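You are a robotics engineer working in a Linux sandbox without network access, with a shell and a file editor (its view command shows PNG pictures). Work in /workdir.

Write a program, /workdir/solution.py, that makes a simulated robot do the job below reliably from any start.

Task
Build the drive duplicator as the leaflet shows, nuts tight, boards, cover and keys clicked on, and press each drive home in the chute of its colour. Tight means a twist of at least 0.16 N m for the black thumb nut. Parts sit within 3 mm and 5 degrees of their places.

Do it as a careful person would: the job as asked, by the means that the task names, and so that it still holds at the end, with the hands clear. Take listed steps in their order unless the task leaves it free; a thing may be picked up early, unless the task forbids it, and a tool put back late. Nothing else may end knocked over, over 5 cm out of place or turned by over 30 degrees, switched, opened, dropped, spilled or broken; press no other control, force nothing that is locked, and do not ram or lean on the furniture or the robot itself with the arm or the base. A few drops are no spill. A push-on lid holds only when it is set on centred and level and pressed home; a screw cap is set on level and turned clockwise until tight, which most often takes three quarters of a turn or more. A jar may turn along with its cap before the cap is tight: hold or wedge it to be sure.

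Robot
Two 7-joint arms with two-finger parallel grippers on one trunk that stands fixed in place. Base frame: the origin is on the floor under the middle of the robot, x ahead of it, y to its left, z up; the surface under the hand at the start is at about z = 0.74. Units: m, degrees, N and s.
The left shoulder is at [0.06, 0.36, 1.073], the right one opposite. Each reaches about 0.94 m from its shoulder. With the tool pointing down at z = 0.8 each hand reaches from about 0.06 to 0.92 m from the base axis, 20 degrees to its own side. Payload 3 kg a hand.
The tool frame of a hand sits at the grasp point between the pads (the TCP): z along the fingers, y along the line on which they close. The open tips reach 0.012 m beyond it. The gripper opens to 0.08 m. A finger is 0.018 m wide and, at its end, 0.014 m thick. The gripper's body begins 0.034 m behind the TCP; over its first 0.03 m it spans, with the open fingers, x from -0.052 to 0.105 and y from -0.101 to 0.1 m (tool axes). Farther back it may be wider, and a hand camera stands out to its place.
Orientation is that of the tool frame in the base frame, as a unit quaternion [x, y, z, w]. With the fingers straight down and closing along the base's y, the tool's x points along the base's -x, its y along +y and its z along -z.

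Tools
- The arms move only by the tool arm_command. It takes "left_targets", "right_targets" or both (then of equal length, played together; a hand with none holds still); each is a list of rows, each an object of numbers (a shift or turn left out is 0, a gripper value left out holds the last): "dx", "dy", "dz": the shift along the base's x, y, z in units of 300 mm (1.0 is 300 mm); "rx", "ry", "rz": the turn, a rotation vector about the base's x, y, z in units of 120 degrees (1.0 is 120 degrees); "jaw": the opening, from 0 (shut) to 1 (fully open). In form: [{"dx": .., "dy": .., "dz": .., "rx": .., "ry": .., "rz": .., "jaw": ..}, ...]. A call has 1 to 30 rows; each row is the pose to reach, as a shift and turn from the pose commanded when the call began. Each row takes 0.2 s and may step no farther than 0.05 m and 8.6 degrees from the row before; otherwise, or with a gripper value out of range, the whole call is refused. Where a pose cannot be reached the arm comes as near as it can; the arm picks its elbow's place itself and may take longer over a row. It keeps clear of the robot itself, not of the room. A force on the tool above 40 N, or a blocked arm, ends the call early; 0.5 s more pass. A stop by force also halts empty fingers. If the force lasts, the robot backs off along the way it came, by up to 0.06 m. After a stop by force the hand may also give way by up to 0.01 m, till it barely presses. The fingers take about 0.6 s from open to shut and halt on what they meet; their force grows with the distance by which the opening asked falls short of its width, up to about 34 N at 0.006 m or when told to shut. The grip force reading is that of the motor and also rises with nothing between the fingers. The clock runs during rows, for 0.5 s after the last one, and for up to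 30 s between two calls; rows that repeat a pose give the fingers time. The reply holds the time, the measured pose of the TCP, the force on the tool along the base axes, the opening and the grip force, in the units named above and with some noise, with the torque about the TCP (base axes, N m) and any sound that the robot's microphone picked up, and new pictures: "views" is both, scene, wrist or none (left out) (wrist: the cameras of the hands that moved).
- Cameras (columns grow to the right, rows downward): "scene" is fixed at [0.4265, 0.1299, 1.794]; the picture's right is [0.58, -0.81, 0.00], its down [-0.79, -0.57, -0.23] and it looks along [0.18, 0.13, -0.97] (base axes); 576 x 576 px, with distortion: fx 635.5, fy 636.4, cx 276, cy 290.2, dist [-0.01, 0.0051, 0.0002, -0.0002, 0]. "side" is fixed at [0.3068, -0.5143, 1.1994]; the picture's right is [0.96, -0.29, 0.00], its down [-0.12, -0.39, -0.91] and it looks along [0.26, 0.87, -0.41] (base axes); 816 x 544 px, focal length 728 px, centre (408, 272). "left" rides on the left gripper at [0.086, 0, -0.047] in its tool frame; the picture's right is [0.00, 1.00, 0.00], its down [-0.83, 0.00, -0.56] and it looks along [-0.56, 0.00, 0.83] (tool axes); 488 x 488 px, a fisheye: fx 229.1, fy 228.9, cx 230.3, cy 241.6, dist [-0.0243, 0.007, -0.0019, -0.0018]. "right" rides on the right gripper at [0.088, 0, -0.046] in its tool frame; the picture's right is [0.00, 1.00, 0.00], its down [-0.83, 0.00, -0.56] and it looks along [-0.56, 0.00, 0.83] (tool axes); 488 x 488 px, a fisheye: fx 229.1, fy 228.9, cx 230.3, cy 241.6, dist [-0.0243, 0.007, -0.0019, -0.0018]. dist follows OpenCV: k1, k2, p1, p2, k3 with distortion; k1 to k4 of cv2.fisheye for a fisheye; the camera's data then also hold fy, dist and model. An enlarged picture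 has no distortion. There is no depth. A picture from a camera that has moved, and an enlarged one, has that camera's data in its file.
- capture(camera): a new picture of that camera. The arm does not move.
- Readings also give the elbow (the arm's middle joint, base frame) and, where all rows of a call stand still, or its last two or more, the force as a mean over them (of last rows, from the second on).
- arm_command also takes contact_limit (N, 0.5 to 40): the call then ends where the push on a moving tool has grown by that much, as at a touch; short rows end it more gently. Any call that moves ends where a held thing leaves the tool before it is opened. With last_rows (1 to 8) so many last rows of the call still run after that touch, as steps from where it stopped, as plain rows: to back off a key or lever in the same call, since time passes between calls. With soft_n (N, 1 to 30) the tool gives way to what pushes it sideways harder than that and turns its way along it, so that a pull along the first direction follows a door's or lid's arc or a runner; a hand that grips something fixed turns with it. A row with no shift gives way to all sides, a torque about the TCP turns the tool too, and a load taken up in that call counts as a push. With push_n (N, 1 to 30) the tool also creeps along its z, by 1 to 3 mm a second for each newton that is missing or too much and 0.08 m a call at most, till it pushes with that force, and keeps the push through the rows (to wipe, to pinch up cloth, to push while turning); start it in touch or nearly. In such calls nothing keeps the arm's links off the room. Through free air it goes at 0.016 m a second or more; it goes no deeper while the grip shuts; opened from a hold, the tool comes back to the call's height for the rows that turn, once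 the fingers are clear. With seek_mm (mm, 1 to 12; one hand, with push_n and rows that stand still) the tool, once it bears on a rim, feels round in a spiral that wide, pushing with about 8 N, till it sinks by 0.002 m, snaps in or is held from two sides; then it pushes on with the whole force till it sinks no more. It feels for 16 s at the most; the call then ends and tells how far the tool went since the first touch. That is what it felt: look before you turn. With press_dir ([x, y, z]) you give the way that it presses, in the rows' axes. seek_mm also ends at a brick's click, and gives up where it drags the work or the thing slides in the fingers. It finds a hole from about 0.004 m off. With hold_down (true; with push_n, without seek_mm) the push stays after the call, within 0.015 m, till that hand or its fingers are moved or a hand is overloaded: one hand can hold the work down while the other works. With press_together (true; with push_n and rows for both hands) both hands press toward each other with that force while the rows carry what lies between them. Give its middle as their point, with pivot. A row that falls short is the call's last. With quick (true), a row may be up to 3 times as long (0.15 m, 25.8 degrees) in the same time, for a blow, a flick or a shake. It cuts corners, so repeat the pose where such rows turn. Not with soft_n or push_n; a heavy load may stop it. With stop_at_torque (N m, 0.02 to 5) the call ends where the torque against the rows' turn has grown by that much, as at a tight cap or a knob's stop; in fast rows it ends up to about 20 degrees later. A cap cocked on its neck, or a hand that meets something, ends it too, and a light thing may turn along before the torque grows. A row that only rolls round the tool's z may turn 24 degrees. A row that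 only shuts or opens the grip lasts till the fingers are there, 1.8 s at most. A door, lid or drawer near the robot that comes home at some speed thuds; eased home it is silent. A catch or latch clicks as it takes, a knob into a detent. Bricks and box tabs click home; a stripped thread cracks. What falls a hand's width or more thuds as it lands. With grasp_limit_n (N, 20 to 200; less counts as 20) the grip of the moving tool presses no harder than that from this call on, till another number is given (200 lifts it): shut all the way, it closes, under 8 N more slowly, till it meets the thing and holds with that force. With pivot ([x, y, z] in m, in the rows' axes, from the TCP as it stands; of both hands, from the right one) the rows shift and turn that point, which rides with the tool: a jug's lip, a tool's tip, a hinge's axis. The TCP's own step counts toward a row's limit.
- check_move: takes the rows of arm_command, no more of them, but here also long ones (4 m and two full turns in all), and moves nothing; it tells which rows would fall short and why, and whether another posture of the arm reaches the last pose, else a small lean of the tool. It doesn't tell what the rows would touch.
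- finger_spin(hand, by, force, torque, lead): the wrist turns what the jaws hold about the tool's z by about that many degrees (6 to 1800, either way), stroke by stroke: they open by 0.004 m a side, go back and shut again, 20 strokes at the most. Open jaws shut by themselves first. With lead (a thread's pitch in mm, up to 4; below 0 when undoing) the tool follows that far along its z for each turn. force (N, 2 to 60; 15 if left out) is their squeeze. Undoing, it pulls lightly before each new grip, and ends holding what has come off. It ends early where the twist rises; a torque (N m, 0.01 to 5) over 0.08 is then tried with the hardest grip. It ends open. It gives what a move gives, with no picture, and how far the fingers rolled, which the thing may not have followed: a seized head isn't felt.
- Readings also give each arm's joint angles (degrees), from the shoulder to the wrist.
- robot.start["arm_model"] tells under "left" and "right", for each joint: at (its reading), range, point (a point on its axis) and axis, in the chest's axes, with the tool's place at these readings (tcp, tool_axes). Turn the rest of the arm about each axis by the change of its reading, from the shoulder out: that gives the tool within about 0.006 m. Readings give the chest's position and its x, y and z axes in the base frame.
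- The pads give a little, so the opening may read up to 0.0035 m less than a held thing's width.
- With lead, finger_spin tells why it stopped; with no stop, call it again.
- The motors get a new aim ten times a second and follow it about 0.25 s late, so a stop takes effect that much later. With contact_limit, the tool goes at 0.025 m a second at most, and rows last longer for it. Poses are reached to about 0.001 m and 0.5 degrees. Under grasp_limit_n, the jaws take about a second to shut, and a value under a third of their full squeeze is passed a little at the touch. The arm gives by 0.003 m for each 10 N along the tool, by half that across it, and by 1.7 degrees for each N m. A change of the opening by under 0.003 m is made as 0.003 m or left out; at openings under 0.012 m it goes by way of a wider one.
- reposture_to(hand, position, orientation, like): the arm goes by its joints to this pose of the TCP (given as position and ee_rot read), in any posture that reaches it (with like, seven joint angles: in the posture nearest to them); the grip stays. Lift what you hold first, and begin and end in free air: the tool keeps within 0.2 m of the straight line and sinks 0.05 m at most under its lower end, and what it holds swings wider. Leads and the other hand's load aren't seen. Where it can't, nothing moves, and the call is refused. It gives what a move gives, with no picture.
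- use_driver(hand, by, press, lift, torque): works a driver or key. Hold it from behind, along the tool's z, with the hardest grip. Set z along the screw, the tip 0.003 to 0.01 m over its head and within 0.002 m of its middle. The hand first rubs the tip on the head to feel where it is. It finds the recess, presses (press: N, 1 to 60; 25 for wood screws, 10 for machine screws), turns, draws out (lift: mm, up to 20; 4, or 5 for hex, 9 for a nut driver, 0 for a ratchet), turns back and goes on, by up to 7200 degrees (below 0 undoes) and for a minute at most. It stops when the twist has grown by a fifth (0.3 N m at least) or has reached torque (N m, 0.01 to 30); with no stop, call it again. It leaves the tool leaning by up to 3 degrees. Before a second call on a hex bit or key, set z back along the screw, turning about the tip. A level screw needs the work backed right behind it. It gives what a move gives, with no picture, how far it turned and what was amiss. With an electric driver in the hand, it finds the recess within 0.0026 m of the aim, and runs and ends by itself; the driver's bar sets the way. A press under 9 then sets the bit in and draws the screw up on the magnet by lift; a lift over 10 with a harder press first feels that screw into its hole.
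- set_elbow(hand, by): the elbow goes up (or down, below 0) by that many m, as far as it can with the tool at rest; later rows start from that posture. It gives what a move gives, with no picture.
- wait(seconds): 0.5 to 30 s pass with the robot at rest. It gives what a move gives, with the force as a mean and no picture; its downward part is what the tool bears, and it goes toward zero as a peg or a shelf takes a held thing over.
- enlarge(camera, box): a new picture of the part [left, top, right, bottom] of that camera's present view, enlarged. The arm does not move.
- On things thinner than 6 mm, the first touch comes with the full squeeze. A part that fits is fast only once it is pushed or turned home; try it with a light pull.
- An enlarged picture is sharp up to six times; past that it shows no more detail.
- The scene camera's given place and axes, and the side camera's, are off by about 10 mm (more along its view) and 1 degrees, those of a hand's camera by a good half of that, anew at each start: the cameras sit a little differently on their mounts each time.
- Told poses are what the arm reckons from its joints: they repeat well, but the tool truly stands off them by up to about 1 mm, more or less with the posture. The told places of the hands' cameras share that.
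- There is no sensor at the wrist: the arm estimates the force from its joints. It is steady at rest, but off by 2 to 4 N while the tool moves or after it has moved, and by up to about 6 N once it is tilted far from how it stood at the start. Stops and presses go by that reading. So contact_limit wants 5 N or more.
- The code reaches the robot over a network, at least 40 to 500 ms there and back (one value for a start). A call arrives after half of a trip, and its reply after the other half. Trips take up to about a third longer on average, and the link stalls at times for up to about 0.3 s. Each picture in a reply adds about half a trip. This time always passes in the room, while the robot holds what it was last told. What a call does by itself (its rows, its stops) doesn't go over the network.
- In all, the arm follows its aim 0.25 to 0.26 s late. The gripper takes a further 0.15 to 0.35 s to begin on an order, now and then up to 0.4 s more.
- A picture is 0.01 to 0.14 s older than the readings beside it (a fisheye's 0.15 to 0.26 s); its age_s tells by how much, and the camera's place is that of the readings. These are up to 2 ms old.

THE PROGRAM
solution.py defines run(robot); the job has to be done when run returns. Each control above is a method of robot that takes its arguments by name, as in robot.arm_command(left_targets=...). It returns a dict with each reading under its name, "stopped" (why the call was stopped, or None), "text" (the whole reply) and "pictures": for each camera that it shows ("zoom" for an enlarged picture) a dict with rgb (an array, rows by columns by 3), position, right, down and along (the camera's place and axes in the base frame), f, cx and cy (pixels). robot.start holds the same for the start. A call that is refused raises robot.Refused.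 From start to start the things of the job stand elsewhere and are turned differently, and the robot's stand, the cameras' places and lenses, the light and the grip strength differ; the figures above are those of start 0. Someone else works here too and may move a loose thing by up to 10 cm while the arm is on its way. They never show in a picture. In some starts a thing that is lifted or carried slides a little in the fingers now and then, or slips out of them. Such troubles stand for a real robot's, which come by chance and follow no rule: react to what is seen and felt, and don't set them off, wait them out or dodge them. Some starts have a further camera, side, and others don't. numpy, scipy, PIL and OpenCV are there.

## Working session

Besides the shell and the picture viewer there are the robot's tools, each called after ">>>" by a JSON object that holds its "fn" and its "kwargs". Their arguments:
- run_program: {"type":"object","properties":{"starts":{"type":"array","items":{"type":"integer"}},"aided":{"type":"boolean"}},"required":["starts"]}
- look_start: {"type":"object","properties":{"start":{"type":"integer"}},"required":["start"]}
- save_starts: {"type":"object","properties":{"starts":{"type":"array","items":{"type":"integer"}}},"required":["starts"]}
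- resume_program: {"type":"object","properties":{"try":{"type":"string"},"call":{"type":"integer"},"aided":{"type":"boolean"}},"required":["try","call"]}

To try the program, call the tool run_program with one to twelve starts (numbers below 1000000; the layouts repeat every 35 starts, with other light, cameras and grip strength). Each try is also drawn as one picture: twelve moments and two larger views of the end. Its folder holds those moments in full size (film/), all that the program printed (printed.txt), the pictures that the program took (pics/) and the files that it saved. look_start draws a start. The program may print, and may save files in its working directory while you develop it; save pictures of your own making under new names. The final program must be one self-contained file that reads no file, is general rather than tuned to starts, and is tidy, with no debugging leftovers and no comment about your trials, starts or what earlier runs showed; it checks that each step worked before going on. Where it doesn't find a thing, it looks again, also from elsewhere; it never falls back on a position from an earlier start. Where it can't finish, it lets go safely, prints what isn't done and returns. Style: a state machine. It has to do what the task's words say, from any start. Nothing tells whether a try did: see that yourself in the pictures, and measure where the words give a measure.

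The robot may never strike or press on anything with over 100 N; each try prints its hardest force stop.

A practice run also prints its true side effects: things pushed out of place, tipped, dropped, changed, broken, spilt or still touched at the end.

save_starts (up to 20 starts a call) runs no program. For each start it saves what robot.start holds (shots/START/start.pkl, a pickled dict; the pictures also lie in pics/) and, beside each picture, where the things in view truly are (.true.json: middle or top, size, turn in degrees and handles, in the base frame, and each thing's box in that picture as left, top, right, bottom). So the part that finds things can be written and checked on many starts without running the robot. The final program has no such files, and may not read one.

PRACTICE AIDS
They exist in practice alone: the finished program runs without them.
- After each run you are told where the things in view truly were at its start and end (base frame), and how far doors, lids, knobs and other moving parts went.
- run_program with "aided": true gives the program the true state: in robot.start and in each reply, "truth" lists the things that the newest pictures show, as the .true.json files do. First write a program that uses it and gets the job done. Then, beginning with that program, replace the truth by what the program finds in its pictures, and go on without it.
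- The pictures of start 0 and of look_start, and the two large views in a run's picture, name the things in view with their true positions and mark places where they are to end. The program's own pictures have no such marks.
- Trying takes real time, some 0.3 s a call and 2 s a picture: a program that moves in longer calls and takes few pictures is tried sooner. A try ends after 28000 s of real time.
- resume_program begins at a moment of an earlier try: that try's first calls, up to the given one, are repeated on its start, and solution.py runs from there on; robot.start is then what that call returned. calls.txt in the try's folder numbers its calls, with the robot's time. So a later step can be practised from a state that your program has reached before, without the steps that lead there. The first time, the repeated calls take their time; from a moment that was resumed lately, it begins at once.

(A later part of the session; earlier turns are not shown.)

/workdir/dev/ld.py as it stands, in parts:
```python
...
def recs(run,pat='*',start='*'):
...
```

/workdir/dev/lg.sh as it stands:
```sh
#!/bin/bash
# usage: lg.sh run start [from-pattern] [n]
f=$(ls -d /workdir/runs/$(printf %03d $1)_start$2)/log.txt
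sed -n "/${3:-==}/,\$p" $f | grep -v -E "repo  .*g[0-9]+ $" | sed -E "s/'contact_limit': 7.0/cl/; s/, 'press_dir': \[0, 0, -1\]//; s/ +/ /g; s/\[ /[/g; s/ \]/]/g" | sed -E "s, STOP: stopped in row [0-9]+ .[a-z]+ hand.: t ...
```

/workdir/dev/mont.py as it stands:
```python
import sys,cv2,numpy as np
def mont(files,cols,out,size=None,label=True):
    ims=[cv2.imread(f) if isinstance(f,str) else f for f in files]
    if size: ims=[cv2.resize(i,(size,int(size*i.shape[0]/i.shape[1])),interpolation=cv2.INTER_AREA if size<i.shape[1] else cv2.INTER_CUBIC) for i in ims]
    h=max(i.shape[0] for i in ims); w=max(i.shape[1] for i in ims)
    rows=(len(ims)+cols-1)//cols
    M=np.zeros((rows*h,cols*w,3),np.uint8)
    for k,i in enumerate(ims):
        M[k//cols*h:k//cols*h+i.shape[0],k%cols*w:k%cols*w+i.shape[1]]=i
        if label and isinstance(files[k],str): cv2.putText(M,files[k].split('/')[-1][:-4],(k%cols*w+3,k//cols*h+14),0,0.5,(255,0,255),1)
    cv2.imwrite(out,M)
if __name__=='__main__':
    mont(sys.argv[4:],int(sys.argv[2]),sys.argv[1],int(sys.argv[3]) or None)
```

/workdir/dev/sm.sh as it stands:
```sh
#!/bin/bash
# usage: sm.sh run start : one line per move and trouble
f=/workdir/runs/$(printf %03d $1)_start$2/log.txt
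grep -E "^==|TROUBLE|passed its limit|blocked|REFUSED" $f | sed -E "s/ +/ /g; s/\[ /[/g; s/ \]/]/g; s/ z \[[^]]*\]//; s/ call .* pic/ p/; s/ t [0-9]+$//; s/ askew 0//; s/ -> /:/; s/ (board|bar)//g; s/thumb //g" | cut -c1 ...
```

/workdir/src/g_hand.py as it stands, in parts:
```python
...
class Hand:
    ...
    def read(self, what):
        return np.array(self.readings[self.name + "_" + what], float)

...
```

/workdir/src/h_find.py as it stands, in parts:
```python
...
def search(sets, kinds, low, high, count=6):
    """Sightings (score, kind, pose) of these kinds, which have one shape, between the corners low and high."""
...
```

```bash
cd /workdir && for a in "20 1" "20 6" "21 2" "21 4" "21 5" "21 7"; do echo "--- $a"; dev/lg.sh $a "== cover -> cover" 22 200 | grep -v -E "^ +#.*(g0 |g3[0-9] )$" | sed '/key/,$d' | cut -c1-170 | head -12; done
```

```text
--- 20 1
== cover -> cover left cost 8.44 w 39.00 at [-68. 0. 16.] z [0.5 -0. -0.87] askew 0 call 647 pic 170 t 1111
 sight 0.77 0.74 te [1.4 0.5 -0.1] y0.1 foot0.0
 align 0.92 0.65 [-0.12 0.51 0.56 0.47 -0.15 -0.73] te [1.6 0.7 -0.6] y0.4 foot44.0 base te [1.5 -0. -0.5] y0.2 foot0.0
 touch 1.71 te [0.8 0.1 -1.2] y0.2 foot11.0 inB [-0.4 -46. 11.] y0.0
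 push -0.79 te [-0.1 -0.5 1.3] y0.2 foot11.0 inB [-0.4 -47. 11.] y0.0
--- 20 6
== cover -> cover left cost 7.90 w 39.00 at [-68. 0. 16.] z [0.5 -0. -0.87] askew 0 call 510 pic 97 t 899
 sight 0.87 0.76 te [0.9 0.6 -0.3] y-0.0 foot0.0
 align 0.90 0.68 [-0.67 0.32 -0.23 0.6 0.1 -0.25] te [1.1 -0.1 -0.7] y-0.3 foot44.0 base te [0.4 -0.5 -0.4] y-0.7 foot0.0
 touch 11.14 te [-0.5 -0.3 -0.6] y0.3 foot21.0 inB [0.9 -47.2 21.] y1.0
 #530 841.4 l arm_ {'push_n': 10, 'seek_mm': 4} [549.9 191. 767.] F [0.5 0.5 4.2] w38.8 g38 the left tool went since the first touch: [-0.0007, 0.0007, -0.0004]
 seek 1.04 te [-0.7 -0.4 -1.5] y-1.0 foot10.0 inB [-1. -46.3 10.] y-1.0
 push 0.96 te [-0.3 -1. -1.4] y-0.6 foot10.0 inB [0. -46.2 10.] y-1.0
--- 21 2
== cover -> cover left cost 7.77 w 39.00 at [68. 0. 16.] z [-0.5 0. -0.87] askew 0 call 966 pic 377 t 1313
 sight 0.94 0.76 te [-0. 0.6 -0.9] y-0.2 foot0.0
 #972 1209.5 l arm_ [462.3 12.1 757.6] F [0.7 2.4 1.3] w38.8 g40 
 #973 1210.5 l arm_ [461.5 13.2 813.] F [0.7 1.9 0.6] w38.8 g40 
 align 0.95 0.81 [0.42 0.25 -0.32 -0.2 -0.02 -0.66] te [0.7 0.8 -2.] y-0.4 foot45.0 base te [0.6 0.7 -1.5] y-0.8 foot0.0
 #982 1216.2 l arm_ [608.7 69. 797.5] F [0.7 2.8 1.2] w38.8 g40 
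 #983 1218.4 l arm_ {cl} [609.6 68.6 768.5] F [-0.9 3.2 6.2] w38.8 g40 
 touch 0.09 te [-0.7 0.8 -2.] y0.0 foot11.0 inB [0.3 -47.1 11.] y1.0
 #990 1228.2 l arm_ {cl} [613. 136.6 781.7] F [0.4 0.6 2.1] w11.8 g0 CONTACT
 tips 0.70 te [0.5 1.1 -0.4] y0.2 foot11.0 inB [0.3 -47.1 11.] y1.0
 #994 1234.1 l arm_ [612.7 137.2 780.2] F [0.3 2.8 24.2] w11.4 g0 heard: snap
 press -0.70 te [0.5 1.1 -1.4] y0.2 foot10.0 inB [0.3 -47.1 10.] y1.0
--- 21 4
== cover -> cover left cost 9.21 w 39.00 at [68. 0. 16.] z [-0.5 0. -0.87] askew 0 call 820 pic 217 t 1298
 sight 0.81 0.68 te [0.7 -1.2 -0.8] y-0.6 foot0.0
 #829 1176.9 l arm_ [585.3 368.7 756.6] F [-1.1 0.5 -1.2] w38.7 g40 
 #830 1177.9 l arm_ [585.2 367.7 810.9] F [-0.8 2.1 -3.3] w38.7 g40 
 align 0.90 0.73 [-0.58 0.19 -0.69 -0.15 0.06 0.08] te [-0.1 0.4 -1.6] y0.3 foot45.0 base te [0. -0.3 -0.9] y0.3 foot0.0
 #842 1191.4 l arm_ [656.3 38.6 796.9] F [-1.5 0.7 -0.2] w38.7 g40 
 #843 1193.6 l arm_ {cl} [656.8 38.7 767.5] F [-1.9 1.9 2.4] w38.7 g40 
 touch -0.28 te [-0.6 -0.3 -1.] y0.4 foot11.0 inB [-0.4 -47.4 11.] y0.0
 #850 1205.3 l arm_ {cl} [593.2 61.1 780.] F [0.5 0.8 -0.5] w12.4 g0 CONTACT
 tips -0.35 te [-0.2 -0.6 0.2] y0.3 foot11.0 inB [-0.4 -47.4 11.] y0.0
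 #853 1209.8 l arm_ [592.6 61.4 778.6] F [0.8 1.4 13.1] w12.4 g0 heard: snap
 press -1.65 te [-0.2 -0.6 -0.8] y0.3 foot10.0 inB [-0.4 -47.4 10.] y0.0
--- 21 5
== cover -> cover left cost 7.96 w 39.00 at [-68. 0. 16.] z [0.5 -0. -0.87] askew 0 call 803 pic 225 t 1445
 sight 0.87 0.71 te [-0.1 0.2 -0.5] y-0.2 foot0.0
 #810 1420.6 l arm_ [488.1 331.1 756.9] F [-1.2 0.5 -0.6] w38.6 g43 
 #811 1422.0 l arm_ [488. 331.6 812.2] F [-0.7 0.8 -0.7] w38.6 g43 
 align 0.97 0.86 [-0.08 0.4 0.03 0.12 -0.31 0.13] te [1.4 1.5 -0.5] y-0.2 foot44.0 base te [0.7 1.1 -0.5] y0.2 foot0.0
 #820 1432.0 l arm_ [593.9 218.7 797.4] F [-0.4 0.6 -0.3] w38.6 g43 
 #821 1434.6 l arm_ {cl} [593.6 218.3 774.9] F [-1.4 0.3 -0.7] w38.6 g43 CONTACT
 touch 6.66 te [0.6 0. -0.4] y-0.1 foot18.0 inB [0. -46. 18.] y0.0
 #823 1437.2 l arm_ [593.7 219. 798.9] F [-1.7 1.2 -2.3] w38.6 g43 
 align 0.99 0.83 [-0.64 0.51 0.39 0.14 0.06 0.11] te [1.1 1.3 -0.9] y-0.1 foot42.0 base te [0.6 1.1 -0.8] y0.2 foot0.0
 #831 1445.3 l arm_ [593.5 218.8 797.9] F [-1.8 0.9 -2.] w38.6 g44 
 #832 1448.2 l arm_ {cl} [593.6 218.1 768.1] F [-1.3 0.4 -0.9] w38.6 g43 CONTACT
--- 21 7
== cover -> cover left cost 8.93 w 39.00 at [-68. 0. 16.] z [0.5 -0. -0.87] askew 0 call 867 pic 313 t 1445
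 sight 0.90 0.78 te [-1.2 1.1 -0.4] y-0.0 foot0.0
 align 0.96 0.88 [0.9 0.43 0.06 0.23 -0.46 -0.] te [1.1 0.9 -0.5] y0.5 foot45.0 base te [0.7 1.1 -0.8] y0.0 foot0.0
 align 0.96 0.91 [0.87 0.42 0.01 0.18 -0.43 -0.04] te [0.7 1.1 -0.4] y0.6 foot40.0 base te [0.7 1. -0.7] y0.1 foot0.0
 touch -0.98 te [0.7 -0.1 -1.1] y-0.0 foot10.0 inB [-0.3 -47.1 10.] y0.0
 #903 1538.4 l arm_ {cl} [626.9 190.3 780.3] F [-0.5 1.7 0.5] w12.3 g0 CONTACT
 tips 0.15 te [0.6 0.2 0.5] y1.1 foot11.0 inB [0.7 -47.2 11.] y1.0
 #906 1543.9 l arm_ [626.5 190.4 779.] F [-1.8 0.3 15.9] w12.3 g0 heard: snap
```

```bash
cd /workdir && cat dev/ld.py | head -60; cat dev/show.py; dev/lg.sh 21 0 "== switch" 40 200 | grep -v -E "^ +#.*(g0 |g3[0-9] )$" | sed '/cover/,$d'
```

```text
import sys,glob,pickle
sys.path.insert(0,'/workdir/dev')
for _p in sorted(glob.glob('/workdir/src/*.py')):
    exec(compile(open(_p).read(),_p,'exec'))
from mont import mont
np.set_printoptions(precision=3,suppress=True,linewidth=170)
def recs(run,pat='*',start='*'):
    out=[]
    for f in sorted(glob.glob(f'/workdir/runs/{int(run):03d}_start{start}/p[0-9]*_{pat}.pkl')):
        r=pickle.load(open(f,'rb'))
        if r['pic']['rgb'].ndim<3: r['pic']['rgb']=cv2.imdecode(r['pic']['rgb'],1)
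        r['v']=View(r['pic'])
        if 'fix' in r: r['v'].T=r['v'].told@r['fix']; r['v'].tool=r['tool']; r['v'].screens=[(PALM if a else FINGER,T,g) for a,T,g in r['screens']]
        r['tag']=r['tag']; r['n']=int(f.split('/')[-1][1:].split('_')[0]); out.append(r)
    return out
def bgr(v): return np.ascontiguousarray((v.rgb if hasattr(v,'rgb') else v)[...,::-1])
def lab(im,t):
    im=im.copy(); cv2.putText(im,str(t),(3,14),0,0.5,(255,0,255),1); return im
def draw(v,items,im=None,match=False):
    im=bgr(v).copy() if im is None else im
    for shape,T,*scr in items:
        o=Outline(v,shape,T,scr[0] if scr else (),most=3000)
        if len(o.index)<1: continue
        o.match(max(2,0.5*o.scale))
        for u,f,t in zip(o.uv,o.offset,o.trust):
            ok=abs(f)<0.7+0.25*o.scale and t>0.3
            x,y=int(round(u[0])),int(round(u[1]))
            im[y:y+1,x:x+1]=(255,0,255) if ok else (0,255,255)
    return im
def ortho(v,T,x0,x1,y0,y1,z,res,grid=5,plane='xy'):
    xs=np.arange(x0,x1,res);ys=np.arange(y1,y0,-res);X,Y=np.meshgrid(xs,ys);Z=np.full(X.shape,z)
    G=np.stack({'xy':[X,Y,Z],'xz':[X,Z,Y],'yz':[Z,X,Y]}[plane],-1)*MM
    uv=v.project(apply(T,G)).astype(np.float32)
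    im=cv2.remap(bgr(v),uv[...,0],uv[...,1],cv2.INTER_CUBIC)
    im=(255*(im/255.)**0.75).astype(np.uint8)
    if grid:
        for x in np.arange(math.ceil(x0/grid)*grid,x1,grid):
            for y in np.arange(math.ceil(y0/grid)*grid,y1,grid):
                cv2.drawMarker(im,(int(round((x-x0)/res)),int(round((y1-y)/res))),(255,0,255),cv2.MARKER_CROSS,3)
            if x%(2*grid)==0: cv2.putText(im,'%g'%x,(int((x-x0)/res)-8,im.shape[0]-3),0,0.4,(255,0,255),1)
        for y in np.arange(math.ceil(y0/grid)*grid,y1,grid): cv2.putText(im,'%g'%y,(0,int((y1-y)/res)+4),0,0.4,(255,0,255),1)
    return im
def truthpose(r,name,k=0):
    t=[t for t in r['truth'] if t['name']==name][k]
    return pose([*t['centre'][:2],t['foot_top_z'][0]],rot_z(t['yaw']))
exec(open('/workdir/dev/ld.py').read())
run,start=sys.argv[1:3]; size=int(sys.argv[3]); ims=[]
for n in sys.argv[4:]:
    f=glob.glob(f'/workdir/runs/{int(run):03d}_start{start}/p{int(n):03d}_*.pkl')[0]; r=pickle.load(open(f,'rb'))
    ims.append(lab(cv2.resize(bgr(cv2.imdecode(r['pic']['rgb'],1)),(size,size),interpolation=cv2.INTER_AREA),f'{n} {r["tag"]}'))
k=max(1,1200//size); ims+=[ims[0]*0]*(-len(ims)%k if len(ims)>k else 0)
cv2.imwrite('/workdir/v/a.png',np.vstack([np.hstack(ims[i:i+k]) for i in range(0,len(ims),k)]))
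== switch board -> spot left cost 16.73 w 32.00 at [20. 0. 16.] z [0.41 -0. -0.91] askew 0 call 722 pic 210 t 1148
 sight 0.80 0.34 te [0.6 -0.1 0.5] y-0.5 foot0.0
 down 0.87 [-0.38 0.18 0.37 0.31 0.2 0.33] te [0.2 0. 0.2] y0.2 foot20.0 inB [125.5 -204.8 20.] y-138.0
 #740 1150.1 l arm_ {cl} [423.7 154.5 755.8] F [0.2 1.1 1.7] w31.4 g34 CONTACT
== switch board -> switch board right cost 4.00 w 52.60 at [26. -2. 28.] z [0. 0.21 -0.98] askew 0 call 743 pic 213 t 1173
 sight 0.84 0.63 te [-0.2 0.4 0.2] y-0.4 foot0.0
 align 0.75 0.83 [-0.63 0.2 -0.29 0.15 0.63 0.08] te [0.4 1.4 -0.7] y-0.1 foot25.0 base te [0.3 1.6 -0.5] y-0.2 foot0.0
 touch -0.54 te [0.2 0. 0.2] y-0.2 foot11.0 inB [0.5 -47.1 11.] y0.0
 #769 1194.3 r arm_ [587. 246.7 777.4] F [0.6 -2.1 20.1] w51.8 g34 heard: snap
 push -2.25 te [0.3 0.6 0.9] y0.9 foot10.0 inB [0.5 -47.1 10.] y1.0
 inspect 0.85 [0.19 -0.12 -0.51 0.43 0.19 0.18] te [0.3 1.5 0.] y0.6 foot10.0 inB [0.5 -47.1 10.] y1.0
== display -> display left cost 1.30 w 18.00 at [0. 0. 20.] z [0. 0. -1.] askew 0 call 779 pic 225 t 1220
 sight 1.00 0.94 te [1.8 -0.6 0.5] y-0.5 foot0.0
```

```bash
cd /workdir && dev/lg.sh 21 0 "== display" 16 200 | sed '/cover/,$d'; python3 dev/show.py 21 0 400 236 237 238 263 264 265 266 267 268
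```

```text
== display -> display left cost 1.30 w 18.00 at [0. 0. 20.] z [0. 0. -1.] askew 0 call 779 pic 225 t 1220
 #785 1219.5 l arm_ [447.4 277.8 814.1] F [-0.3 1.2 1.2] w28.3 g0 
 sight 1.00 0.94 te [1.8 -0.6 0.5] y-0.5 foot0.0
 #787 1221.0 l arm_ [448.7 276.4 803.8] F [-0.5 0.3 1.6] w28.3 g0 
 #788 1223.7 l arm_ {cl} [448.6 276.3 759.3] F [-1.7 0.3 2.] w28.3 g0 
 #789 1225.2 l arm_ [448.5 276.3 759.3] F [-0.7 1.6 2.1] w17.1 g34 
 #790 1226.4 l arm_ [448. 276.6 813.1] F [-0.2 0.8 -0.6] w17.1 g34 
 align 0.94 0.79 [-0.63 0.2 0.06 0.07 0.56 -0.16] te [0.6 1.3 0.3] y-0.4 foot35.0 base te [1.4 -0.1 -0.2] y-0.0 foot0.0
 #798 1234.7 l arm_ [585.9 308. 789.1] F [-0.6 0.9 0.9] w17.1 g34 
 #799 1236.2 l arm_ {cl} [585.7 307.5 782.3] F [-0.6 0.4 1.1] w17.1 g34 CONTACT
 touch 3.23 te [0.1 1.2 0.3] y0.1 foot23.0 inB [-34.5 -47.3 23.] y-180.0
 #801 1238.4 l arm_ [585.7 307.5 792.] F [-0.4 1.2 0.5] w17.1 g34 
 align 0.94 0.78 [-0.5 0.2 -0.06 0.29 0.48 -0.14] te [0.7 0.5 0.7] y0.1 foot33.0 base te [1.1 -0.2 -0.1] y-0.1 foot0.0
 #808 1244.0 l arm_ [584.9 307.6 789.] F [-0.8 0.8 1.] w17.1 g35 
 #809 1245.6 l arm_ {cl} [585.2 306.6 778.] F [2.8 -1.4 -6.9] w17.1 g34 heard: snap CONTACT
 touch -0.86 te [-0.5 0.9 0.4] y-0.4 foot19.0 inB [-33.5 -47.3 19.] y-180.0
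```

View /workdir/v/a.png

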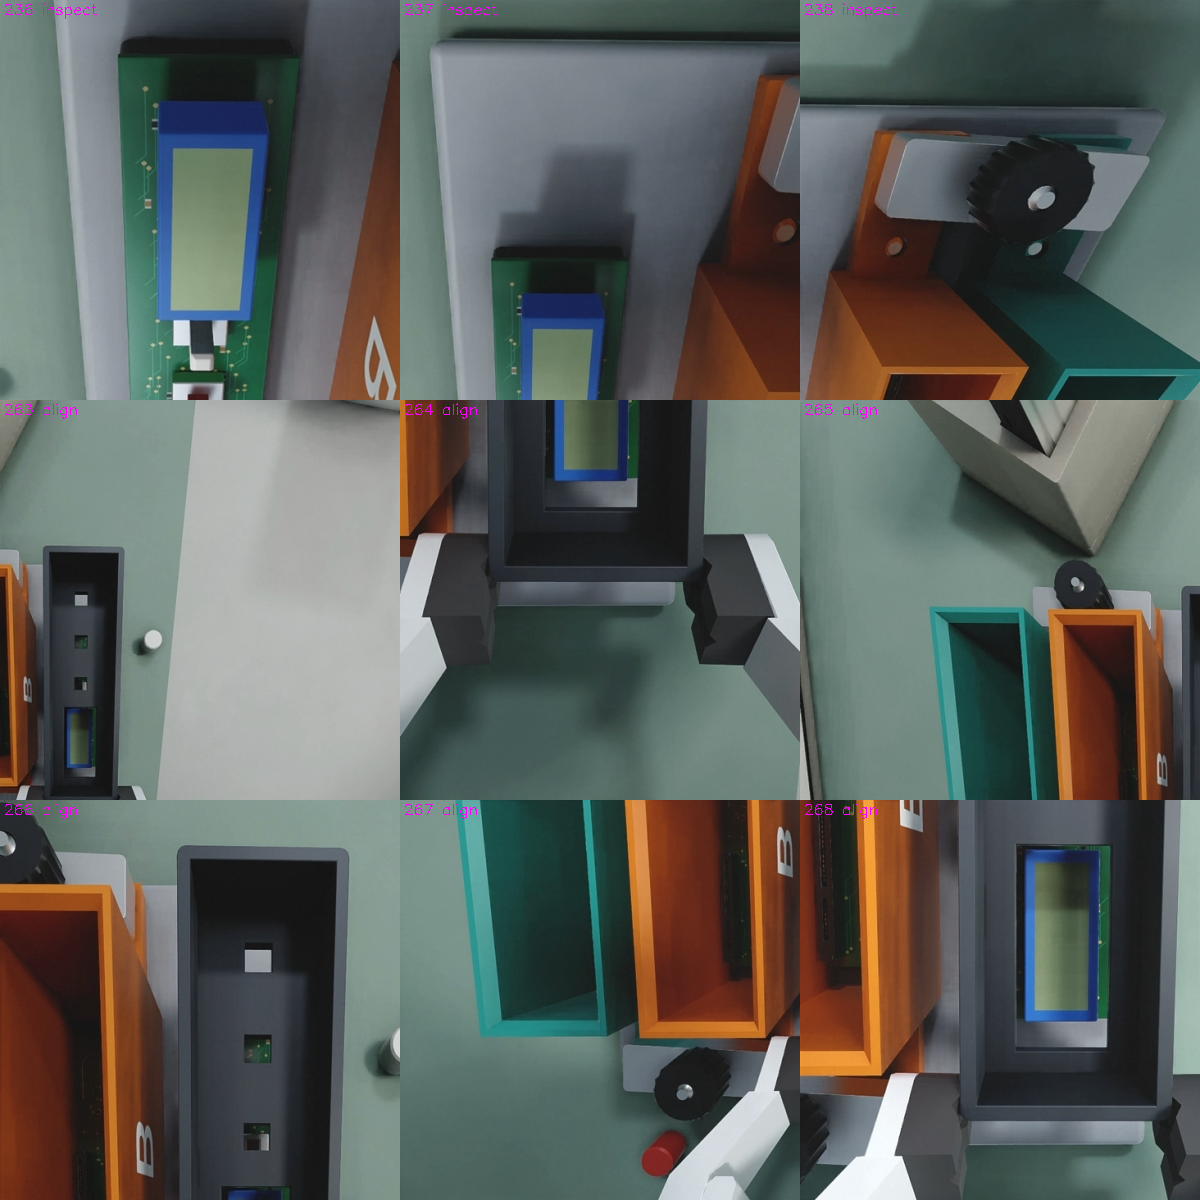

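```bash
cd /workdir && grep -H -B4 "left the tool" runs/02[01]_start*/log.txt | grep -v TROUBLE | sed -E "s/runs.0//; s/.log.txt//; s/ +/ /g; s/stopped.*//; s/\{.*\}//" | cut -c1-110; ls runs/021_start0 | grep -v "^p[0-9]"; cat runs/021_start0/printed.txt | tail -5
```

```text
21_start0- #360 562.8 l repo [ 553.3 34.6 1050.4] F [ 0.3 0.6 -4.6] w26.0 g34 
21_start0- #361 564.4 l repo [ 386.6 19.6 1050.6] F [-1.3 1.7 -5.6] w26.0 g34 
21_start0- #362 565.9 l repo [388.4 19.2 900.7] F [0.7 1.3 1.4] w26.2 g0 
21_start0: #365 569.2 l arm_ [387.4 19.9 905.1] F [ 0.3 2. -0.5] w0.0 g27 STOP: 
--
21_start0- #825 1265.9 l arm_  [588.9 487.1 757.1] F [-0.1 1.5 2.1] w49.1 g0 
21_start0- #826 1268.0 l arm_ [588.9 487.3 756.7] F [0. 1.7 1.8] w38.6 g34 
21_start0- #827 1269.1 l arm_ [588.5 487.6 811.3] F [-0.9 0.7 -0.1] w38.6 g34 
21_start0- #828 1270.3 l repo [588.2 488.4 830.1] F [-0.2 0.8 -0.8] w38.6 g34 
21_start0: #829 1272.9 l repo [586.7 415.2 830.3] F [0.7 1.8 0.9] w0.0 g26 
--
21_start8- #186 200.2 l arm_ [ 494.2 -115.9 800.1] F [ 0.3 -0.3 0. ] w35.9 g0 
21_start8- #187 202.7 l arm_  [ 493.9 -116.6 754.7] F [-0.3 0.5 -1. ] w35.9 g0 
21_start8- #188 204.2 l arm_ [ 493.9 -116.8 755. ] F [-0.2 0.2 -0.8] w25.3 g31 
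21_start8- #189 205.2 l arm_ [ 493.8 -115.8 809.7] F [-1.4 -0.8 -1.2] w25.3 g31 
21_start8: #190 206.7 l repo [550.6 -59.4 801.5] F [ 2.4 1.7 -2.8] w0.0 g24 
--
21_start8- sight 0.87 0.63 true-est [1.7 1.7 0. ] y0.2 foot0.0
21_start8- #265 285.5 l arm_ [ 669.4 -134.1 798.5] F [ 0.1 -0.8 0.4] w36.1 g0 
21_start8- #266 288.0 l arm_  [ 669.7 -134.2 754. ] F [ 1.6 -0.3 0.2] w36.1 g0 
21_start8- #267 289.5 l arm_ [ 669.7 -134. 753.9] F [ 1.5 -0.3 0.1] w25.3 g31 
21_start8: #268 290.6 l arm_ [ 669.1 -134.3 808.1] F [-0.3 -1.3 -0.6] w0.0 g24 STOP: 
calls.txt
film
film.png
log.txt
pics
printed.txt
solution.py
Stopped: the cover did not click home
Not done: cover, white key, red key, yellow key, teal drive, orange drive
```

```bash
cd /workdir && sed -n '/#35[0-9] /,/#372 /p' runs/021_start0/log.txt | head -24 | sed -E "s/ +/ /g" | cut -c1-200; dev/sm.sh 21 0 | head -30; dev/sm.sh 21 8 | head; ls runs; sed -n 1,200p src/b_shape.py
```

```text
 #351 548.8 l repo [666.3 189. 909.8] F [-0.5 0.7 0.2] w28.6 g0 
 #352 550.7 l repo [719.7 46.3 936.5] F [-1.3 1.8 0.3] w28.6 g0 
 #353 552.1 l arm_ [719.7 46.3 936.7] F [-1.4 1.9 -0.2] w35.6 g0 
 sight 0.74 0.86 true-est [ 0.8 -0.9 -0. ] y-0.4 foot4.0
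 #355 553.8 l arm_ [719.4 47.1 927.2] F [-0.5 0.8 1. ] w35.6 g0 
 #356 556.3 l arm_ {'contact_limit': 7.0} [719.3 47.2 881.5] F [-0.5 1.6 1.4] w35.6 g0 
 #357 557.9 l arm_ [719.3 47.1 881.8] F [-0.9 0.3 1.2] w26.0 g34 
 #358 559.1 l arm_ [719.4 47.1 936. ] F [-1.3 0.7 -6. ] w26.0 g34 
 #359 560.7 l repo [ 720.6 47.6 1048.6] F [-1.1 1.7 -6.9] w26.0 g33 
 #360 562.8 l repo [ 553.3 34.6 1050.4] F [ 0.3 0.6 -4.6] w26.0 g34 
 #361 564.4 l repo [ 386.6 19.6 1050.6] F [-1.3 1.7 -5.6] w26.0 g34 
 #362 565.9 l repo [388.4 19.2 900.7] F [0.7 1.3 1.4] w26.2 g0 
!! TROUBLE in set_down : the teal drive has slipped out of the fingers
 #365 569.2 l arm_ [387.4 19.9 905.1] F [ 0.3 2. -0.5] w0.0 g27 STOP: stopped in row 1 (left hand): the held thing left the tool; the commanded pose is now the 
 #367 573.2 l repo [ 318.7 200. 1062.1] F [0.9 0.5 0.5] w0.0 g27 
 #368 575.4 l repo [ 250. 379.7 1219.8] F [-0.5 0. -0.4] w0.0 g26 
 #369 578.1 r repo [ 360.3 -208. 1123.7] F [ 1.9 -0.9 0.1] w79.9 g0 
 #370 580.7 r repo [ 470.5 63.3 1066.7] F [ 0.6 -0.5 -0.8] w79.9 g0 
 #382 587.8 r repo [ 362.9 138.5 1067. ] F [ 3.4 -0.5 0.3] w79.9 g0 
== teal drive -> spot left cost 0.98 w 26.00 at [ 0. 0. 138.] z [ 0. 0. -1.] askew 0 call 393 pic 117 t 607
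 #394 598.8 r repo [ 325.4 -68.5 1104.4] F [ 2. 1.3 -0.2] w79.9 g0 
 #395 600.8 r repo [ 287.7 -274.2 1141.7] F [2.3 0.7 0.7] w79.9 g0 
 #396 603.2 r repo [ 249.5 -480.3 1179.9] F [ 1.4 1.5 -0.2] w79.9 g0 
 #397 605.1 l repo [ 406.4 269.4 1125.4] F [-0.5 2.3 0.6] w0.0 g26 
== connector:rear connector left cost 1.25 w 26.00 at [0. 0. 14.] p 0
== connector:spot left cost 16.62 w 26.00 at [25. 0. 16.] p 16
== connector:front connector left cost 1.52 w 26.00 at [0. 0. 14.] p 19
== orange chute:orange chute left cost 0.29 w 35.00 at [0. 0. 48.] p 30
== teal chute:teal chute left cost 1.70 w 4.00 at [2. 16. 51.] p 46
== clamp:right clamp left cost 2.32 w 64.00 at [0. 0. 19.] p 64
== clamp:left clamp left cost 2.40 w 64.00 at [-2. 0. 20.] p 75
== nut:right nut left cost 0.40 w 23.50 at [0. 0. 14.] p 85
== teal drive:spot left cost 0.47 w 26.00 at [0. 0. 138.] p 96
!! TROUBLE in set_down : the teal drive has slipped out of the fingers
== teal drive:spot left cost 0.98 w 26.00 at [0. 0. 138.] p 117
!! TROUBLE in sight : the teal drive is not where it was
== nut:spot left cost 24.57 w 23.50 at [0. 0. 14.] askew 8 p 198
== nut:left nut left cost 0.31 w 23.50 at [0. 0. 14.] p 201
== switch:spot left cost 16.73 w 32.00 at [20. 0. 16.] p 210
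== switch:switch right cost 4.00 w 52.60 at [26. -2. 28.] p 213
== display:display left cost 1.30 w 18.00 at [0. 0. 20.] p 225
== cover:cover left cost 8.30 w 39.00 at [-68. 0. 16.] p 241
!! TROUBLE in carry : the left arm stopped on its way: stopped (left hand): the held thing left the tool; the 
== cover:cover left cost 7.73 w 39.00 at [-68. 0. 16.] p 262
!! TROUBLE in insert : the cover did not go into its place
== cover:cover left cost 9.76 w 39.00 at [-68. 0. 16.] p 387
!! TROUBLE in insert : the cover did not go into its place
== cover:cover left cost 10.78 w 39.00 at [-68. 0. 16.] p 421
!! TROUBLE in insert : the cover did not go into its place
== cover:cover left cost 12.82 w 39.00 at [-68. 0. 16.] p 534
!! TROUBLE in insert : the cover did not go into its place
== cover:cover left cost 13.81 w 39.00 at [-68. 0. 16.] p 574
!! TROUBLE in insert : the cover did not go into its place
== cover:cover left cost 15.80 w 39.00 at [-68. 0. 16.] p 699
== connector:front connector left cost 1.17 w 26.00 at [2. 0. 15.] p 112
!! TROUBLE in carry : the left arm stopped on its way: stopped (left hand): the held thing left the tool; the 
== connector:front connector left cost 1.17 w 26.00 at [2. 0. 15.] p 133
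== connector:rear connector left cost 1.79 w 26.00 at [0. 0. 14.] p 147
!! TROUBLE in pick : the connector did not come up
== connector:rear connector left cost 2.30 w 26.00 at [0. 0. 14.] p 168
== orange chute:orange chute left cost 0.35 w 35.00 at [0. 0. 48.] p 182
== teal chute:teal chute left cost 2.28 w 4.00 at [4. 16. 52.] p 200
!! TROUBLE in sight : the teal chute is not where it was
== teal chute:teal chute left cost 1.32 w 4.00 at [-2. 16. 51.] p 222
003_start1
004_start1
005_start1
006_start1
007_start22
008_start14
008_start15
008_start22
009_start14
010_start0
011_start0
011_start33
011_start5
012_start0
013_start0
013_start1
013_start10
013_start12
013_start15
013_start22
013_start26
013_start31
013_start33
013_start4
014_start15
014_start22
015_start0
015_start1
015_start12
015_start15
015_start22
015_start26
015_start31
015_start4
016_start1
017_start0
017_start1
018_start0
018_start1
019_start0
019_start1
019_start2
019_start3
019_start4
019_start5
019_start6
020_start1
020_start3
020_start6
021_start0
021_start2
021_start3
021_start4
021_start5
021_start7
021_start8
# ---------------------------------------------------------------- shapes

def rectangle(x0, x1, y0, y1):
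    return np.array([(x0, y0), (x1, y0), (x1, y1), (x0, y1)], float)


def circle(x, y, r, n):
    a = np.arange(n) * 2 * np.pi / n
    return np.stack([x + r * np.cos(a), y + r * np.sin(a)], -1)


class Solid:
    """An upright convex prism, given in mm."""

    def __init__(self, outline, z0, z1):
        outline = np.asarray(outline, float) * MM
        d = unit(np.roll(outline, -1, 0) - outline)
        n = np.stack([d[:, 1], -d[:, 0], 0 * d[:, 0]], -1)
        self.normals = np.vstack([n, UP, -UP])
        self.offsets = np.r_[np.sum(n[:, :2] * outline, 1), z1 * MM, -z0 * MM]
        self.corners = np.array([(*p, z * MM) for z in (z0, z1) for p in outline])

    def moved(self, T):
        other = copy.copy(self)
        other.normals, other.corners = self.normals @ T[:3, :3].T, apply(T, self.corners)
        other.offsets = self.offsets + other.normals @ T[:3, 3]
        return other

    def skin(self):
        """Points on the top and down the corners, close enough that no finger passes between them."""
        foot, top = np.split(self.corners, 2)
        lines = [(p, q, 3 * MM) for p, q in zip(top, np.roll(top, -1, 0))]
        lines += [(p, q, 8 * MM) for p, q in zip(top, foot)][::max(1, len(top) // 4)]
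        points = [np.linspace(p, q, math.ceil(np.linalg.norm(q - p) / gap), endpoint=False) for p, q, gap in lines]
        x, y = (np.arange(top[:, i].min() + 5 * MM, top[:, i].max(), 9 * MM) for i in (0, 1))
        grid = np.stack([*np.meshgrid(x, y), np.full((len(y), len(x)), top[0, 2])], -1).reshape(-1, 3)
        return np.vstack(points + [grid[self.distance(grid) < 0.1 * MM]])

    def distance(self, points):
        """A lower bound of the distance of these points, negative inside."""
        d = points @ self.normals.T - self.offsets
        side, height = d[:, :-2].max(1), d[:, -2:].max(1)
        return np.where((side > 0) & (height > 0), np.hypot(side, height), np.maximum(side, height))


class Shape:
    """The solids of a thing and the edges by which it is seen, given in mm and kept in m."""

    def __init__(self, pitch=1.0):
        self.solids, self.rows, self.pitch = [], [], pitch

    def edge(self, p, q, a, b, radius=0.0, weight=1.0):
        """The edge p-q between faces with the normals a and b. A rounded one is given by its axis."""
        p, q = np.array(p, float), np.array(q, float)
        n = max(1, round(np.linalg.norm(q - p) / self.pitch))
        for s in (np.arange(n) + 0.5) / n:
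            self.rows.append([*(p + s * (q - p)) * MM, *unit(q - p), *a, *b, radius * MM, weight])

    def rim(self, outline, z, face=1, wall=1, trim=0.6, radius=0.0, weight=1.0):
        """The edges round a level face that looks up (1) or down (-1); wall is -1 round a hole."""
        for p, q in zip(outline, np.roll(outline, -1, 0)):
            d = unit(q - p)
            n = wall * np.array([d[1], -d[0], 0])
            inward = -radius * (n + face * UP)
            self.edge(np.r_[p + trim * d, z] + inward, np.r_[q - trim * d, z] + inward, face * UP, n,
                      radius, weight)

    def ring(self, x, y, r, z, face=1, wall=1, radius=0.0, weight=1.0):
        n = max(12, round(2 * np.pi * r / self.pitch))
        for c, s in circle(0, 0, 1, n):
            out = wall * np.array([c, s, 0])
            p = np.array([x + r * c, y + r * s, z]) - radius * (out + face * UP)
            self.rows.append([*p * MM, -s, c, 0, *(face * UP), *out, radius * MM, weight])

    def uprights(self, outline, z0, z1, radius=0.0, weight=1.0):
        d = unit(np.roll(outline, -1, 0) - outline)
        n = np.stack([d[:, 1], -d[:, 0], 0 * d[:, 0]], -1)
        for p, a, b in zip(outline, np.roll(n, 1, 0), n):
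            p = p - radius * (a + b)[:2]
            self.edge((*p, z0 + 0.5), (*p, z1 - 0.5), a, b, radius, weight)

    def box(self, x0, x1, y0, y1, z0, z1, top=1.0, sides=1.0, foot=0.0, corner=0.0):
        outline = rectangle(x0, x1, y0, y1)
        cut = 0.55 * corner + 0.01
        self.solids.append(Solid([(x0 + cut, y0), (x1 - cut, y0), (x1, y0 + cut), (x1, y1 - cut), (x1 - cut, y1),
                                  (x0 + cut, y1), (x0, y1 - cut), (x0, y0 + cut)] if corner else outline, z0, z1))
        if top:
            self.rim(outline, z1, trim=corner + 0.6, weight=top)
        if foot:
            self.rim(outline, z0, face=-1, trim=corner + 0.6, weight=foot)
        if sides:
            self.uprights(outline, z0, z1, corner, sides)

    def cylinder(self, x, y, r, z0, z1, top=1.0, sides=1.0, foot=0.0):
        self.solids.append(Solid(circle(x, y, r, 12), z0, z1))
        if top:
            self.ring(x, y, r, z1, weight=top)
        if foot:
            self.ring(x, y, r, z0, face=-1, weight=foot)
        if sides:
            self.uprights(rectangle(x - r, x + r, y - r, y + r), z0, z1, r, sides)

    def add(self, other, T, weight=1.0):
        """Takes in another shape that stands at the pose T."""
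        self.solids += [solid.moved(T) for solid in other.solids]
        turned = [v @ T[:3, :3].T for v in (other.along, other.a, other.b)]
        if weight:
            self.rows += list(np.column_stack([apply(T, other.point), *turned, other.radius, weight * other.weight]))

    def done(self):
        rows = np.array(self.rows).reshape(-1, 14)
        self.point, self.along, self.a, self.b = (rows[:, i:i + 3] for i in (0, 3, 6, 9))
        self.radius, self.weight = rows[:, 12], rows[:, 13]
        faces = np.arange(max(len(s.offsets) for s in self.solids))
        self.normals = np.array([s.normals.take(faces, 0, mode="clip") for s in self.solids])
        self.offsets = np.array([s.offsets.take(faces, mode="clip") for s in self.solids])
        self.centres = np.array([s.corners.mean(0) for s in self.solids])
        self.radii = np.array([np.linalg.norm(s.corners - s.corners.mean(0), axis=1).max() for s in self.solids])
        corners = np.vstack([s.corners for s in self.solids])
        self.low, self.high = corners.min(0), corners.max(0)
        self.middle = (self.low + self.high) / 2
        self.corners = np.array([(x, y, z) for x in (self.low[0], self.high[0])
                                 for y in (self.low[1], self.high[1]) for z in (self.low[2], self.high[2])])
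        return self

    def skin(self):
        return np.vstack([solid.skin() for solid in self.solids])

    def hides(self, points, eye, grow):
        """Which of these points lie behind the solids, grown by grow, as seen from eye."""
        sight = unit(eye - points)
        ahead = np.maximum(sight @ self.centres.T - np.sum(sight * points, 1, keepdims=True), 0)
        i, j = np.nonzero(cdist(points, self.centres, "sqeuclidean") - ahead ** 2 < (self.radii + 2 * grow) ** 2)
        normals = self.normals[j]
        room = self.offsets[j] + grow - np.einsum("kfc,kc->kf", normals, points[i])
        rate = np.einsum("kfc,kc->kf", normals, eye - points[i])
        t = room / np.where(np.abs(rate) < 1e-12, 1e-12, rate)
        enter, leave = np.where(rate < 0, t, 0).max(1), np.where(rate >= 0, t, 1).min(1)
        hidden = np.zeros(len(points), bool)
        hidden[i[np.maximum(enter, 0) < np.minimum(leave, 1)]] = True
        return hidden

    def facing(self, eye):
        """Which edge points face eye (in the shape's frame), and where they are as seen from there."""
        sight = eye - self.point
        sight -= self.along * np.sum(sight * self.along, 1, keepdims=True)
        far = np.linalg.norm(sight, axis=1, keepdims=True) + 1e-9
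        sight /= far
        fa, fb = np.sum(sight * self.a, 1), np.sum(sight * self.b, 1)
        out = np.cross(self.along, sight)
        out *= np.sign(np.sum(out * (self.a + self.b), 1, keepdims=True))
        seen = np.where(self.radius > 0, fa * fb < 0, np.maximum(fa, fb) > 0.08)
        return seen, self.point + self.radius[:, None] * unit(out + sight * self.radius[:, None] / far)

    def visible(self, eye):
        """The numbers and places of the edge points that are seen from eye."""
        seen, points = self.facing(eye)
        index = np.flatnonzero(seen)
        index = index[~self.hides(points[index], eye, -0.2 * MM)]
        return index, points[index]
```

```bash
cd /workdir && python3 dev/spins.py 21 | cut -c1-260 | head -30; cat dev/spins.py; grep -m14 -A0 "spin 2[1-9]" runs/021_start2/log.txt | cut -c1-150
```

```text
start0 g34 free sd 0.059 0.021 22/22:10,3 21/22:15,6 12/22:5,1 21/22:32,27 1/12:19,13 1/12:29,34 0/12:24,24
start0 g34 free sd 0.057 0.043 22/22:9,-3 21/22:28,12 7/12:28,21 1/12:23,15 0/12:13,16 1/12:13,12 0/12:26,20 0/12:17,11 0/12:26,16 0/12:20,20 1/12:22,15
start2 g40 free sd 0.054 0.072 14/22:20,24 0/12:12,12 1/12:18,20 0/12:24,27
start2 g40 free sd 0.085 0.028 9/12:23,23 9/12:32,41 5/12:47,40
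start3 g34 free sd 0.094 0.054 22/22:5,5 22/22:-11,-1 22/22:22,10 10/12:12,6 5/22:8,2 15/22:10,17 1/12:8,11 1/12:28,22 0/12:59,37 1/12:19,24
start3 g34 free sd 0.094 0.057 22/22:13,1 7/22:5,10 0/12:-7,-3 13/22:6,11 10/12:21,25 1/12:17,25 1/12:16,23
start4 g40 free sd 0.072 0.027 22/22:5,-1 18/22:-12,-12 22/22:8,6 5/22:20,24 0/12:15,16 0/12:22,12 1/12:34,14 0/12:0,6 10/22:8,7 11/22:10,7 1/22:44,39
start4 g40 free sd 0.078 0.064 9/12:24,14 12/12:27,20 11/12:25,14 4/12:21,19 1/12:11,11 0/12:39,41 0/12:17,15 0/12:17,15 1/12:26,16 0/12:15,17 0/12:37,20
start5 g43 free sd 0.135 0.118 12/12:6,10 12/12:4,13 5/12:-2,7 18/22:19,38 8/12:48,42 1/12:42,45
start5 g43 free sd 0.060 0.063 21/22:7,7 22/22:14,12 3/12:13,18 1/12:20,17 0/12:21,21 1/12:31,16 0/12:17,17 0/12:25,23 0/12:4,4 20/22:31,31 4/12:37,33
start7 g36 free sd 0.069 0.059 22/22:9,1 19/22:-12,-1 22/22:24,9 15/22:9,7 14/22:22,13 1/12:15,22 1/12:21,20 0/12:26,21
start7 g36 free sd 0.084 0.061 21/22:15,0 22/22:11,10 2/12:21,9 21/22:24,31 4/12:26,28 1/12:19,16 0/12:12,20
start8 g31 free sd 0.064 0.058 22/22:-3,0 22/22:-1,11 11/12:26,17 0/12:12,12 0/12:7,7 21/22:16,16 5/12:24,23 1/12:22,28 0/12:22,23
start8 g31 free sd 0.074 0.069 10/12:-12,-7 22/22:10,8 21/22:29,21 10/12:27,24 2/12:12,11 0/12:4,17 0/12:21,24 0/12:15,7 1/22:1,6 0/22:22,13 0/12:19,16
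import sys,re,glob,numpy as np
for f in sorted(glob.glob('/workdir/runs/%03d_start*/log.txt'%int(sys.argv[1]))):
    nuts=[];g=0
    for l in open(f):
        m=re.search(r' g(\d+) ',l)
        if m and int(m[1])>20: g=int(m[1])
        if ' spin ' in l:
            w=l.split(); t=int(w[1])
            if t<=66: nuts.append([])
            a=re.findall(r'\((-?[\d.]+), 0\.76\d\)',l)
            nuts[-1].append((t,int(w[2]),float(w[4]),float(w[6]),float(w[8]),float(a[0]) if a else np.nan,g))
    for n in nuts:
        n=np.array(n); b=np.median(n[:28,2]); k=n[:,0]>2050; d=-((np.diff(n[k,5])+180)%360-180); s=n[k,1][1:]
        print(f.split('/')[-2][4:],'g%d'%n[0,6],'free sd %.3f %.3f'%(n[:28,2].std(),n[:28,3].std()),' '.join('%d/%d:%d,%d'%(a,c,100*(h-b),100*t) for a,c,h,t in list(zip(d,s,n[k,2][1:],n[k,3][1:]))[2:13]))
  spin 264 66 held 0.11 tw 0.060 lag 0.00
--
  spin 2112 22 held 0.08 tw 0.050 lag 0.00 [-93.0] [(87.0, 0.751), (114.0, 0.766)]
  spin 2134 22 held 0.23 tw 0.240 lag 0.00 [-93.0] [(87.0, 0.751), (100.0, 0.766)]
  spin 2146 12 held 0.15 tw 0.120 lag 0.51 [-93.0] [(87.0, 0.751), (100.0, 0.766)]
  spin 2158 12 held 0.21 tw 0.200 lag 0.51 [-93.0] [(87.0, 0.751), (99.0, 0.766)]
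  spin 2170 12 held 0.27 tw 0.270 lag 0.56 [-93.0] [(87.0, 0.751), (99.0, 0.766)]
--
  spin 264 66 held 0.02 tw -0.020 lag 0.00
--
  spin 2112 22 held 0.15 tw 0.140 lag 0.10 [-93.0] [(87.0, 0.751), (-113.0, 0.766)]
  spin 2124 12 held 0.22 tw 0.230 lag 0.16 [-93.0] [(87.0, 0.751), (-122.0, 0.766)]
  spin 2136 12 held 0.31 tw 0.410 lag 0.57 [-93.0] [(87.0, 0.751), (-131.0, 0.766)]
  spin 2148 12 held 0.46 tw 0.400 lag 0.51 [-93.0] [(87.0, 0.751), (-136.0, 0.766)]
```

```bash
cd /workdir && cat > dev/clampyaw.py <<'E'
import sys,re,glob
for f in sorted(glob.glob('/workdir/runs/%03d_start*/log.txt'%int(sys.argv[1]))):
    s=''
    for l in open(f):
        if ' spin ' in l:
            w=l.split()
            if int(w[1])<=66: s+=' ||'
            m=re.search(r'\[(-?[\d.]+)\] .*\((-?[\d.]+), 0\.75\d?\)',l)
            if m: s+=' %d'%((float(m[2])-float(m[1])+90)%180-90)
    print(f.split('/')[-2],s[:200])
E
python3 dev/clampyaw.py 21; grep -A22 "== display -> spot" runs/021_start3/log.txt | sed -E "s/ +/ /g" | cut -c1-190 | head -24
```

```text
021_start0  || 0 0 0 0 0 0 0 0 -1 -1 -1 || 1 1 1 1 1 1 0 0 0 0 0 0 -1 -1 -1 -1 -1 -1 -1 -1 -2 -2 -2 -2 -2 -2 -3 -3 -3 -3 -3
021_start2  || 0 0 0 0 0 0 0 0 || 0 0 0 0 0 0 0
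021_start3  || 0 0 0 0 0 -1 -1 -1 -1 -2 -2 -2 -2 || 0 -1 -1 -1 -1 -1 -1 -2 -2 -2
021_start4  || 0 0 0 0 0 -1 -1 -1 -1 -1 -2 -2 -2 -2 -2 -3 -3 || 0 0 0 0 0 -1 -1 -1 -1 -1 -2 -2 -2 -2 -2 -2 -2 -2 -3 -3 -3 -3
021_start5  || 0 0 -1 -1 -1 -1 -2 -2 -2 || 0 0 0 0 0 -1 -1 -1 -1 -1 -2 -2 -2 -2
021_start7  || 1 1 1 1 1 -1 -1 -1 -1 -1 -1 || 0 -1 0 0 0 0 -1 -1 -1 -1
021_start8  || 0 0 0 0 0 0 0 -1 -1 -1 -2 -2 || -1 -1 -1 -1 -1 -1 -2 -2 -1 -1 -2 -2 -3 -3 -2 -2 -2 -2 -2 -2 -3 -4 -4 -4 -4 -4 -4 -4 -4 -4 -4 -4 -5 -5 -5 -5 -5 -5 -5 -4 -5 -5 -6 -6 -5 -6 -6 -5 -5 -5 -5 -6 -6 -6 -6
== display -> spot left cost 10.12 w 41.70 at [-0. -2. 21.] z [ 0. 0.21 -0.98] askew 0 call 605 pic 146 t 953
 #606 860.6 l repo [664.1 353.3 826.8] F [0.8 0.5 0.2] w56.5 g0 
 #607 863.2 l repo [654.4 530.1 816.7] F [-0.8 0.6 -0.4] w56.5 g0 
 #608 865.3 l arm_ [654.5 530. 816.7] F [-0.8 1. -0.3] w51.7 g0 
 sight 0.89 0.68 true-est [ 0.5 -0.6 -0.1] y-0.1 foot0.0
 #610 866.2 l arm_ [654.7 530.2 805.5] F [0.2 1.2 0.3] w51.7 g0 
 #611 868.6 l arm_ {'contact_limit': 7.0} [653.9 530.5 759.6] F [1. 1.5 0.1] w51.7 g0 
 #612 870.0 l arm_ [653.9 530.5 759.7] F [ 1.3 1.6 -0.1] w41.0 g34 
 #613 870.9 l arm_ [654.5 530.1 815. ] F [ 0.5 0.1 -1.6] w41.0 g34 
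 #614 871.9 l repo [653.7 531.2 830. ] F [-1.1 1. -0.5] w41.0 g34 
 #615 873.6 l repo [564.5 325.8 829.8] F [-1.3 0.5 0.2] w41.0 g34 
 #616 875.9 l repo [475.6 120.6 829.9] F [ 1. 0.9 -0.9] w41.0 g34 
 #617 876.9 l repo [475.4 120.9 781.1] F [ 0.4 -0.3 -1.1] w41.0 g33 
 down 0.97 [-3.89 -0.06 2.62 -0.62 18.51 -0.41] true-est [-0.7 -0.7 2.1] y-0.7 foot21.0 inB [ -1.8 152.7 21. ] y-38.0
 #620 881.2 l arm_ [471.8 123.7 775.5] F [-0.1 -1.3 0.2] w41.0 g34 
 #621 882.8 l arm_ {'contact_limit': 7.0} [470.7 123.7 758.9] F [ 0.6 -1.5 1.2] w41.0 g34 
 #622 884.1 l arm_ [470.6 123.7 758.9] F [ 0.4 -1.1 1.2] w52.0 g0 
 #623 885.1 l arm_ [469.3 124.7 761.7] F [ 0. -1.1 0.8] w52.0 g0 
 #624 886.1 l arm_ [469.9 124.6 817. ] F [-0.2 -1.1 0.8] w52.0 g0 
== display -> display left cost 1.88 w 18.00 at [ 4. 0. 21.] z [-0.31 0. -0.95] askew 0 call 624 pic 148 t 974
 #625 889.5 l repo [471.8 122. 817. ] F [-0.2 0. -0.9] w52.0 g0 
 #626 891.3 l repo [474.1 119.8 817. ] F [ 0.7 -0.8 0.7] w52.0 g0 
 #627 892.8 l repo [476.4 116.4 816.8] F [ 0.2 0. -0.8] w52.0 g0 
```

```bash
cd /workdir && python3 dev/show.py 21 3 300 146 147 148 149; grep -A16 "== display -> display" runs/021_start3/log.txt | sed -E "s/ +/ /g" | cut -c1-190 | sed -n 5,17p;  python3 - <<'E'
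exec(open('/workdir/dev/ld.py').read())
for r in recs(21,'s*',3):
    if 146<=r['n']<=148: print(r['n'],[t for t in r['truth'] if 'display' in t['name']])
E
```

```text
 #628 894.2 l arm_ [476.3 116.5 816.8] F [ 0. 0.1 -0.9] w28.1 g0 
 sight 0.42 0.74 true-est [ 5.1 -4.3 -4.3] y0.5 foot-5.0
!! TROUBLE in sight : the display is not where it was
 #631 896.4 l arm_ [475.7 116.8 872.1] F [ 0.3 -0.4 1.3] w28.1 g0 
 #633 899.5 l repo [ 525.1 75.3 1066.3] F [-1.9 2.1 1. ] w28.1 g0 
 #634 901.1 l arm_ [ 525.1 75.5 1066.7] F [-2.3 1.8 1.5] w79.9 g0 
 #646 905.0 l repo [ 435.7 16.6 1066.3] F [1.4 0.7 1. ] w79.9 g0 
== display -> display right cost 1.20 w 18.00 at [-2. 0. 21.] z [ 0.21 0. -0.98] askew 0 call 657 pic 169 t 996
 #658 913.4 l repo [ 343. 198.1 1143.1] F [-0.8 1.3 0. ] w79.9 g0 
 #659 915.1 l repo [ 249.6 380.4 1220.4] F [ 1.1 -1.1 0.1] w79.9 g0 
 #660 917.2 r repo [ 322. -278.5 1058.3] F [-0.5 1.2 -1.4] w28.6 g0 
 #661 919.3 r repo [394.3 -77.8 936.9] F [-0.4 1.3 -1.7] w28.6 g0 
 #662 921.3 r repo [466.8 123.3 816. ] F [-0.4 -0.3 -0.4] w28.6 g0 
146 [{'name': 'display module', 'centre': [0.655, 0.532, 0.748], 'size': [0.042, 0.018, 0.017], 'yaw': -170.0, 'tilt': 0, 'foot_top_z': [0.74, 0.757]}]
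147 [{'name': 'display module', 'centre': [0.477, 0.119, 0.77], 'size': [0.042, 0.018, 0.017], 'yaw': 60.0, 'tilt': 0, 'foot_top_z': [0.761, 0.779]}]
148 [{'name': 'display module', 'centre': [0.474, 0.121, 0.747], 'size': [0.042, 0.018, 0.017], 'yaw': 59.0, 'tilt': 38, 'foot_top_z': [0.735, 0.76]}]
```

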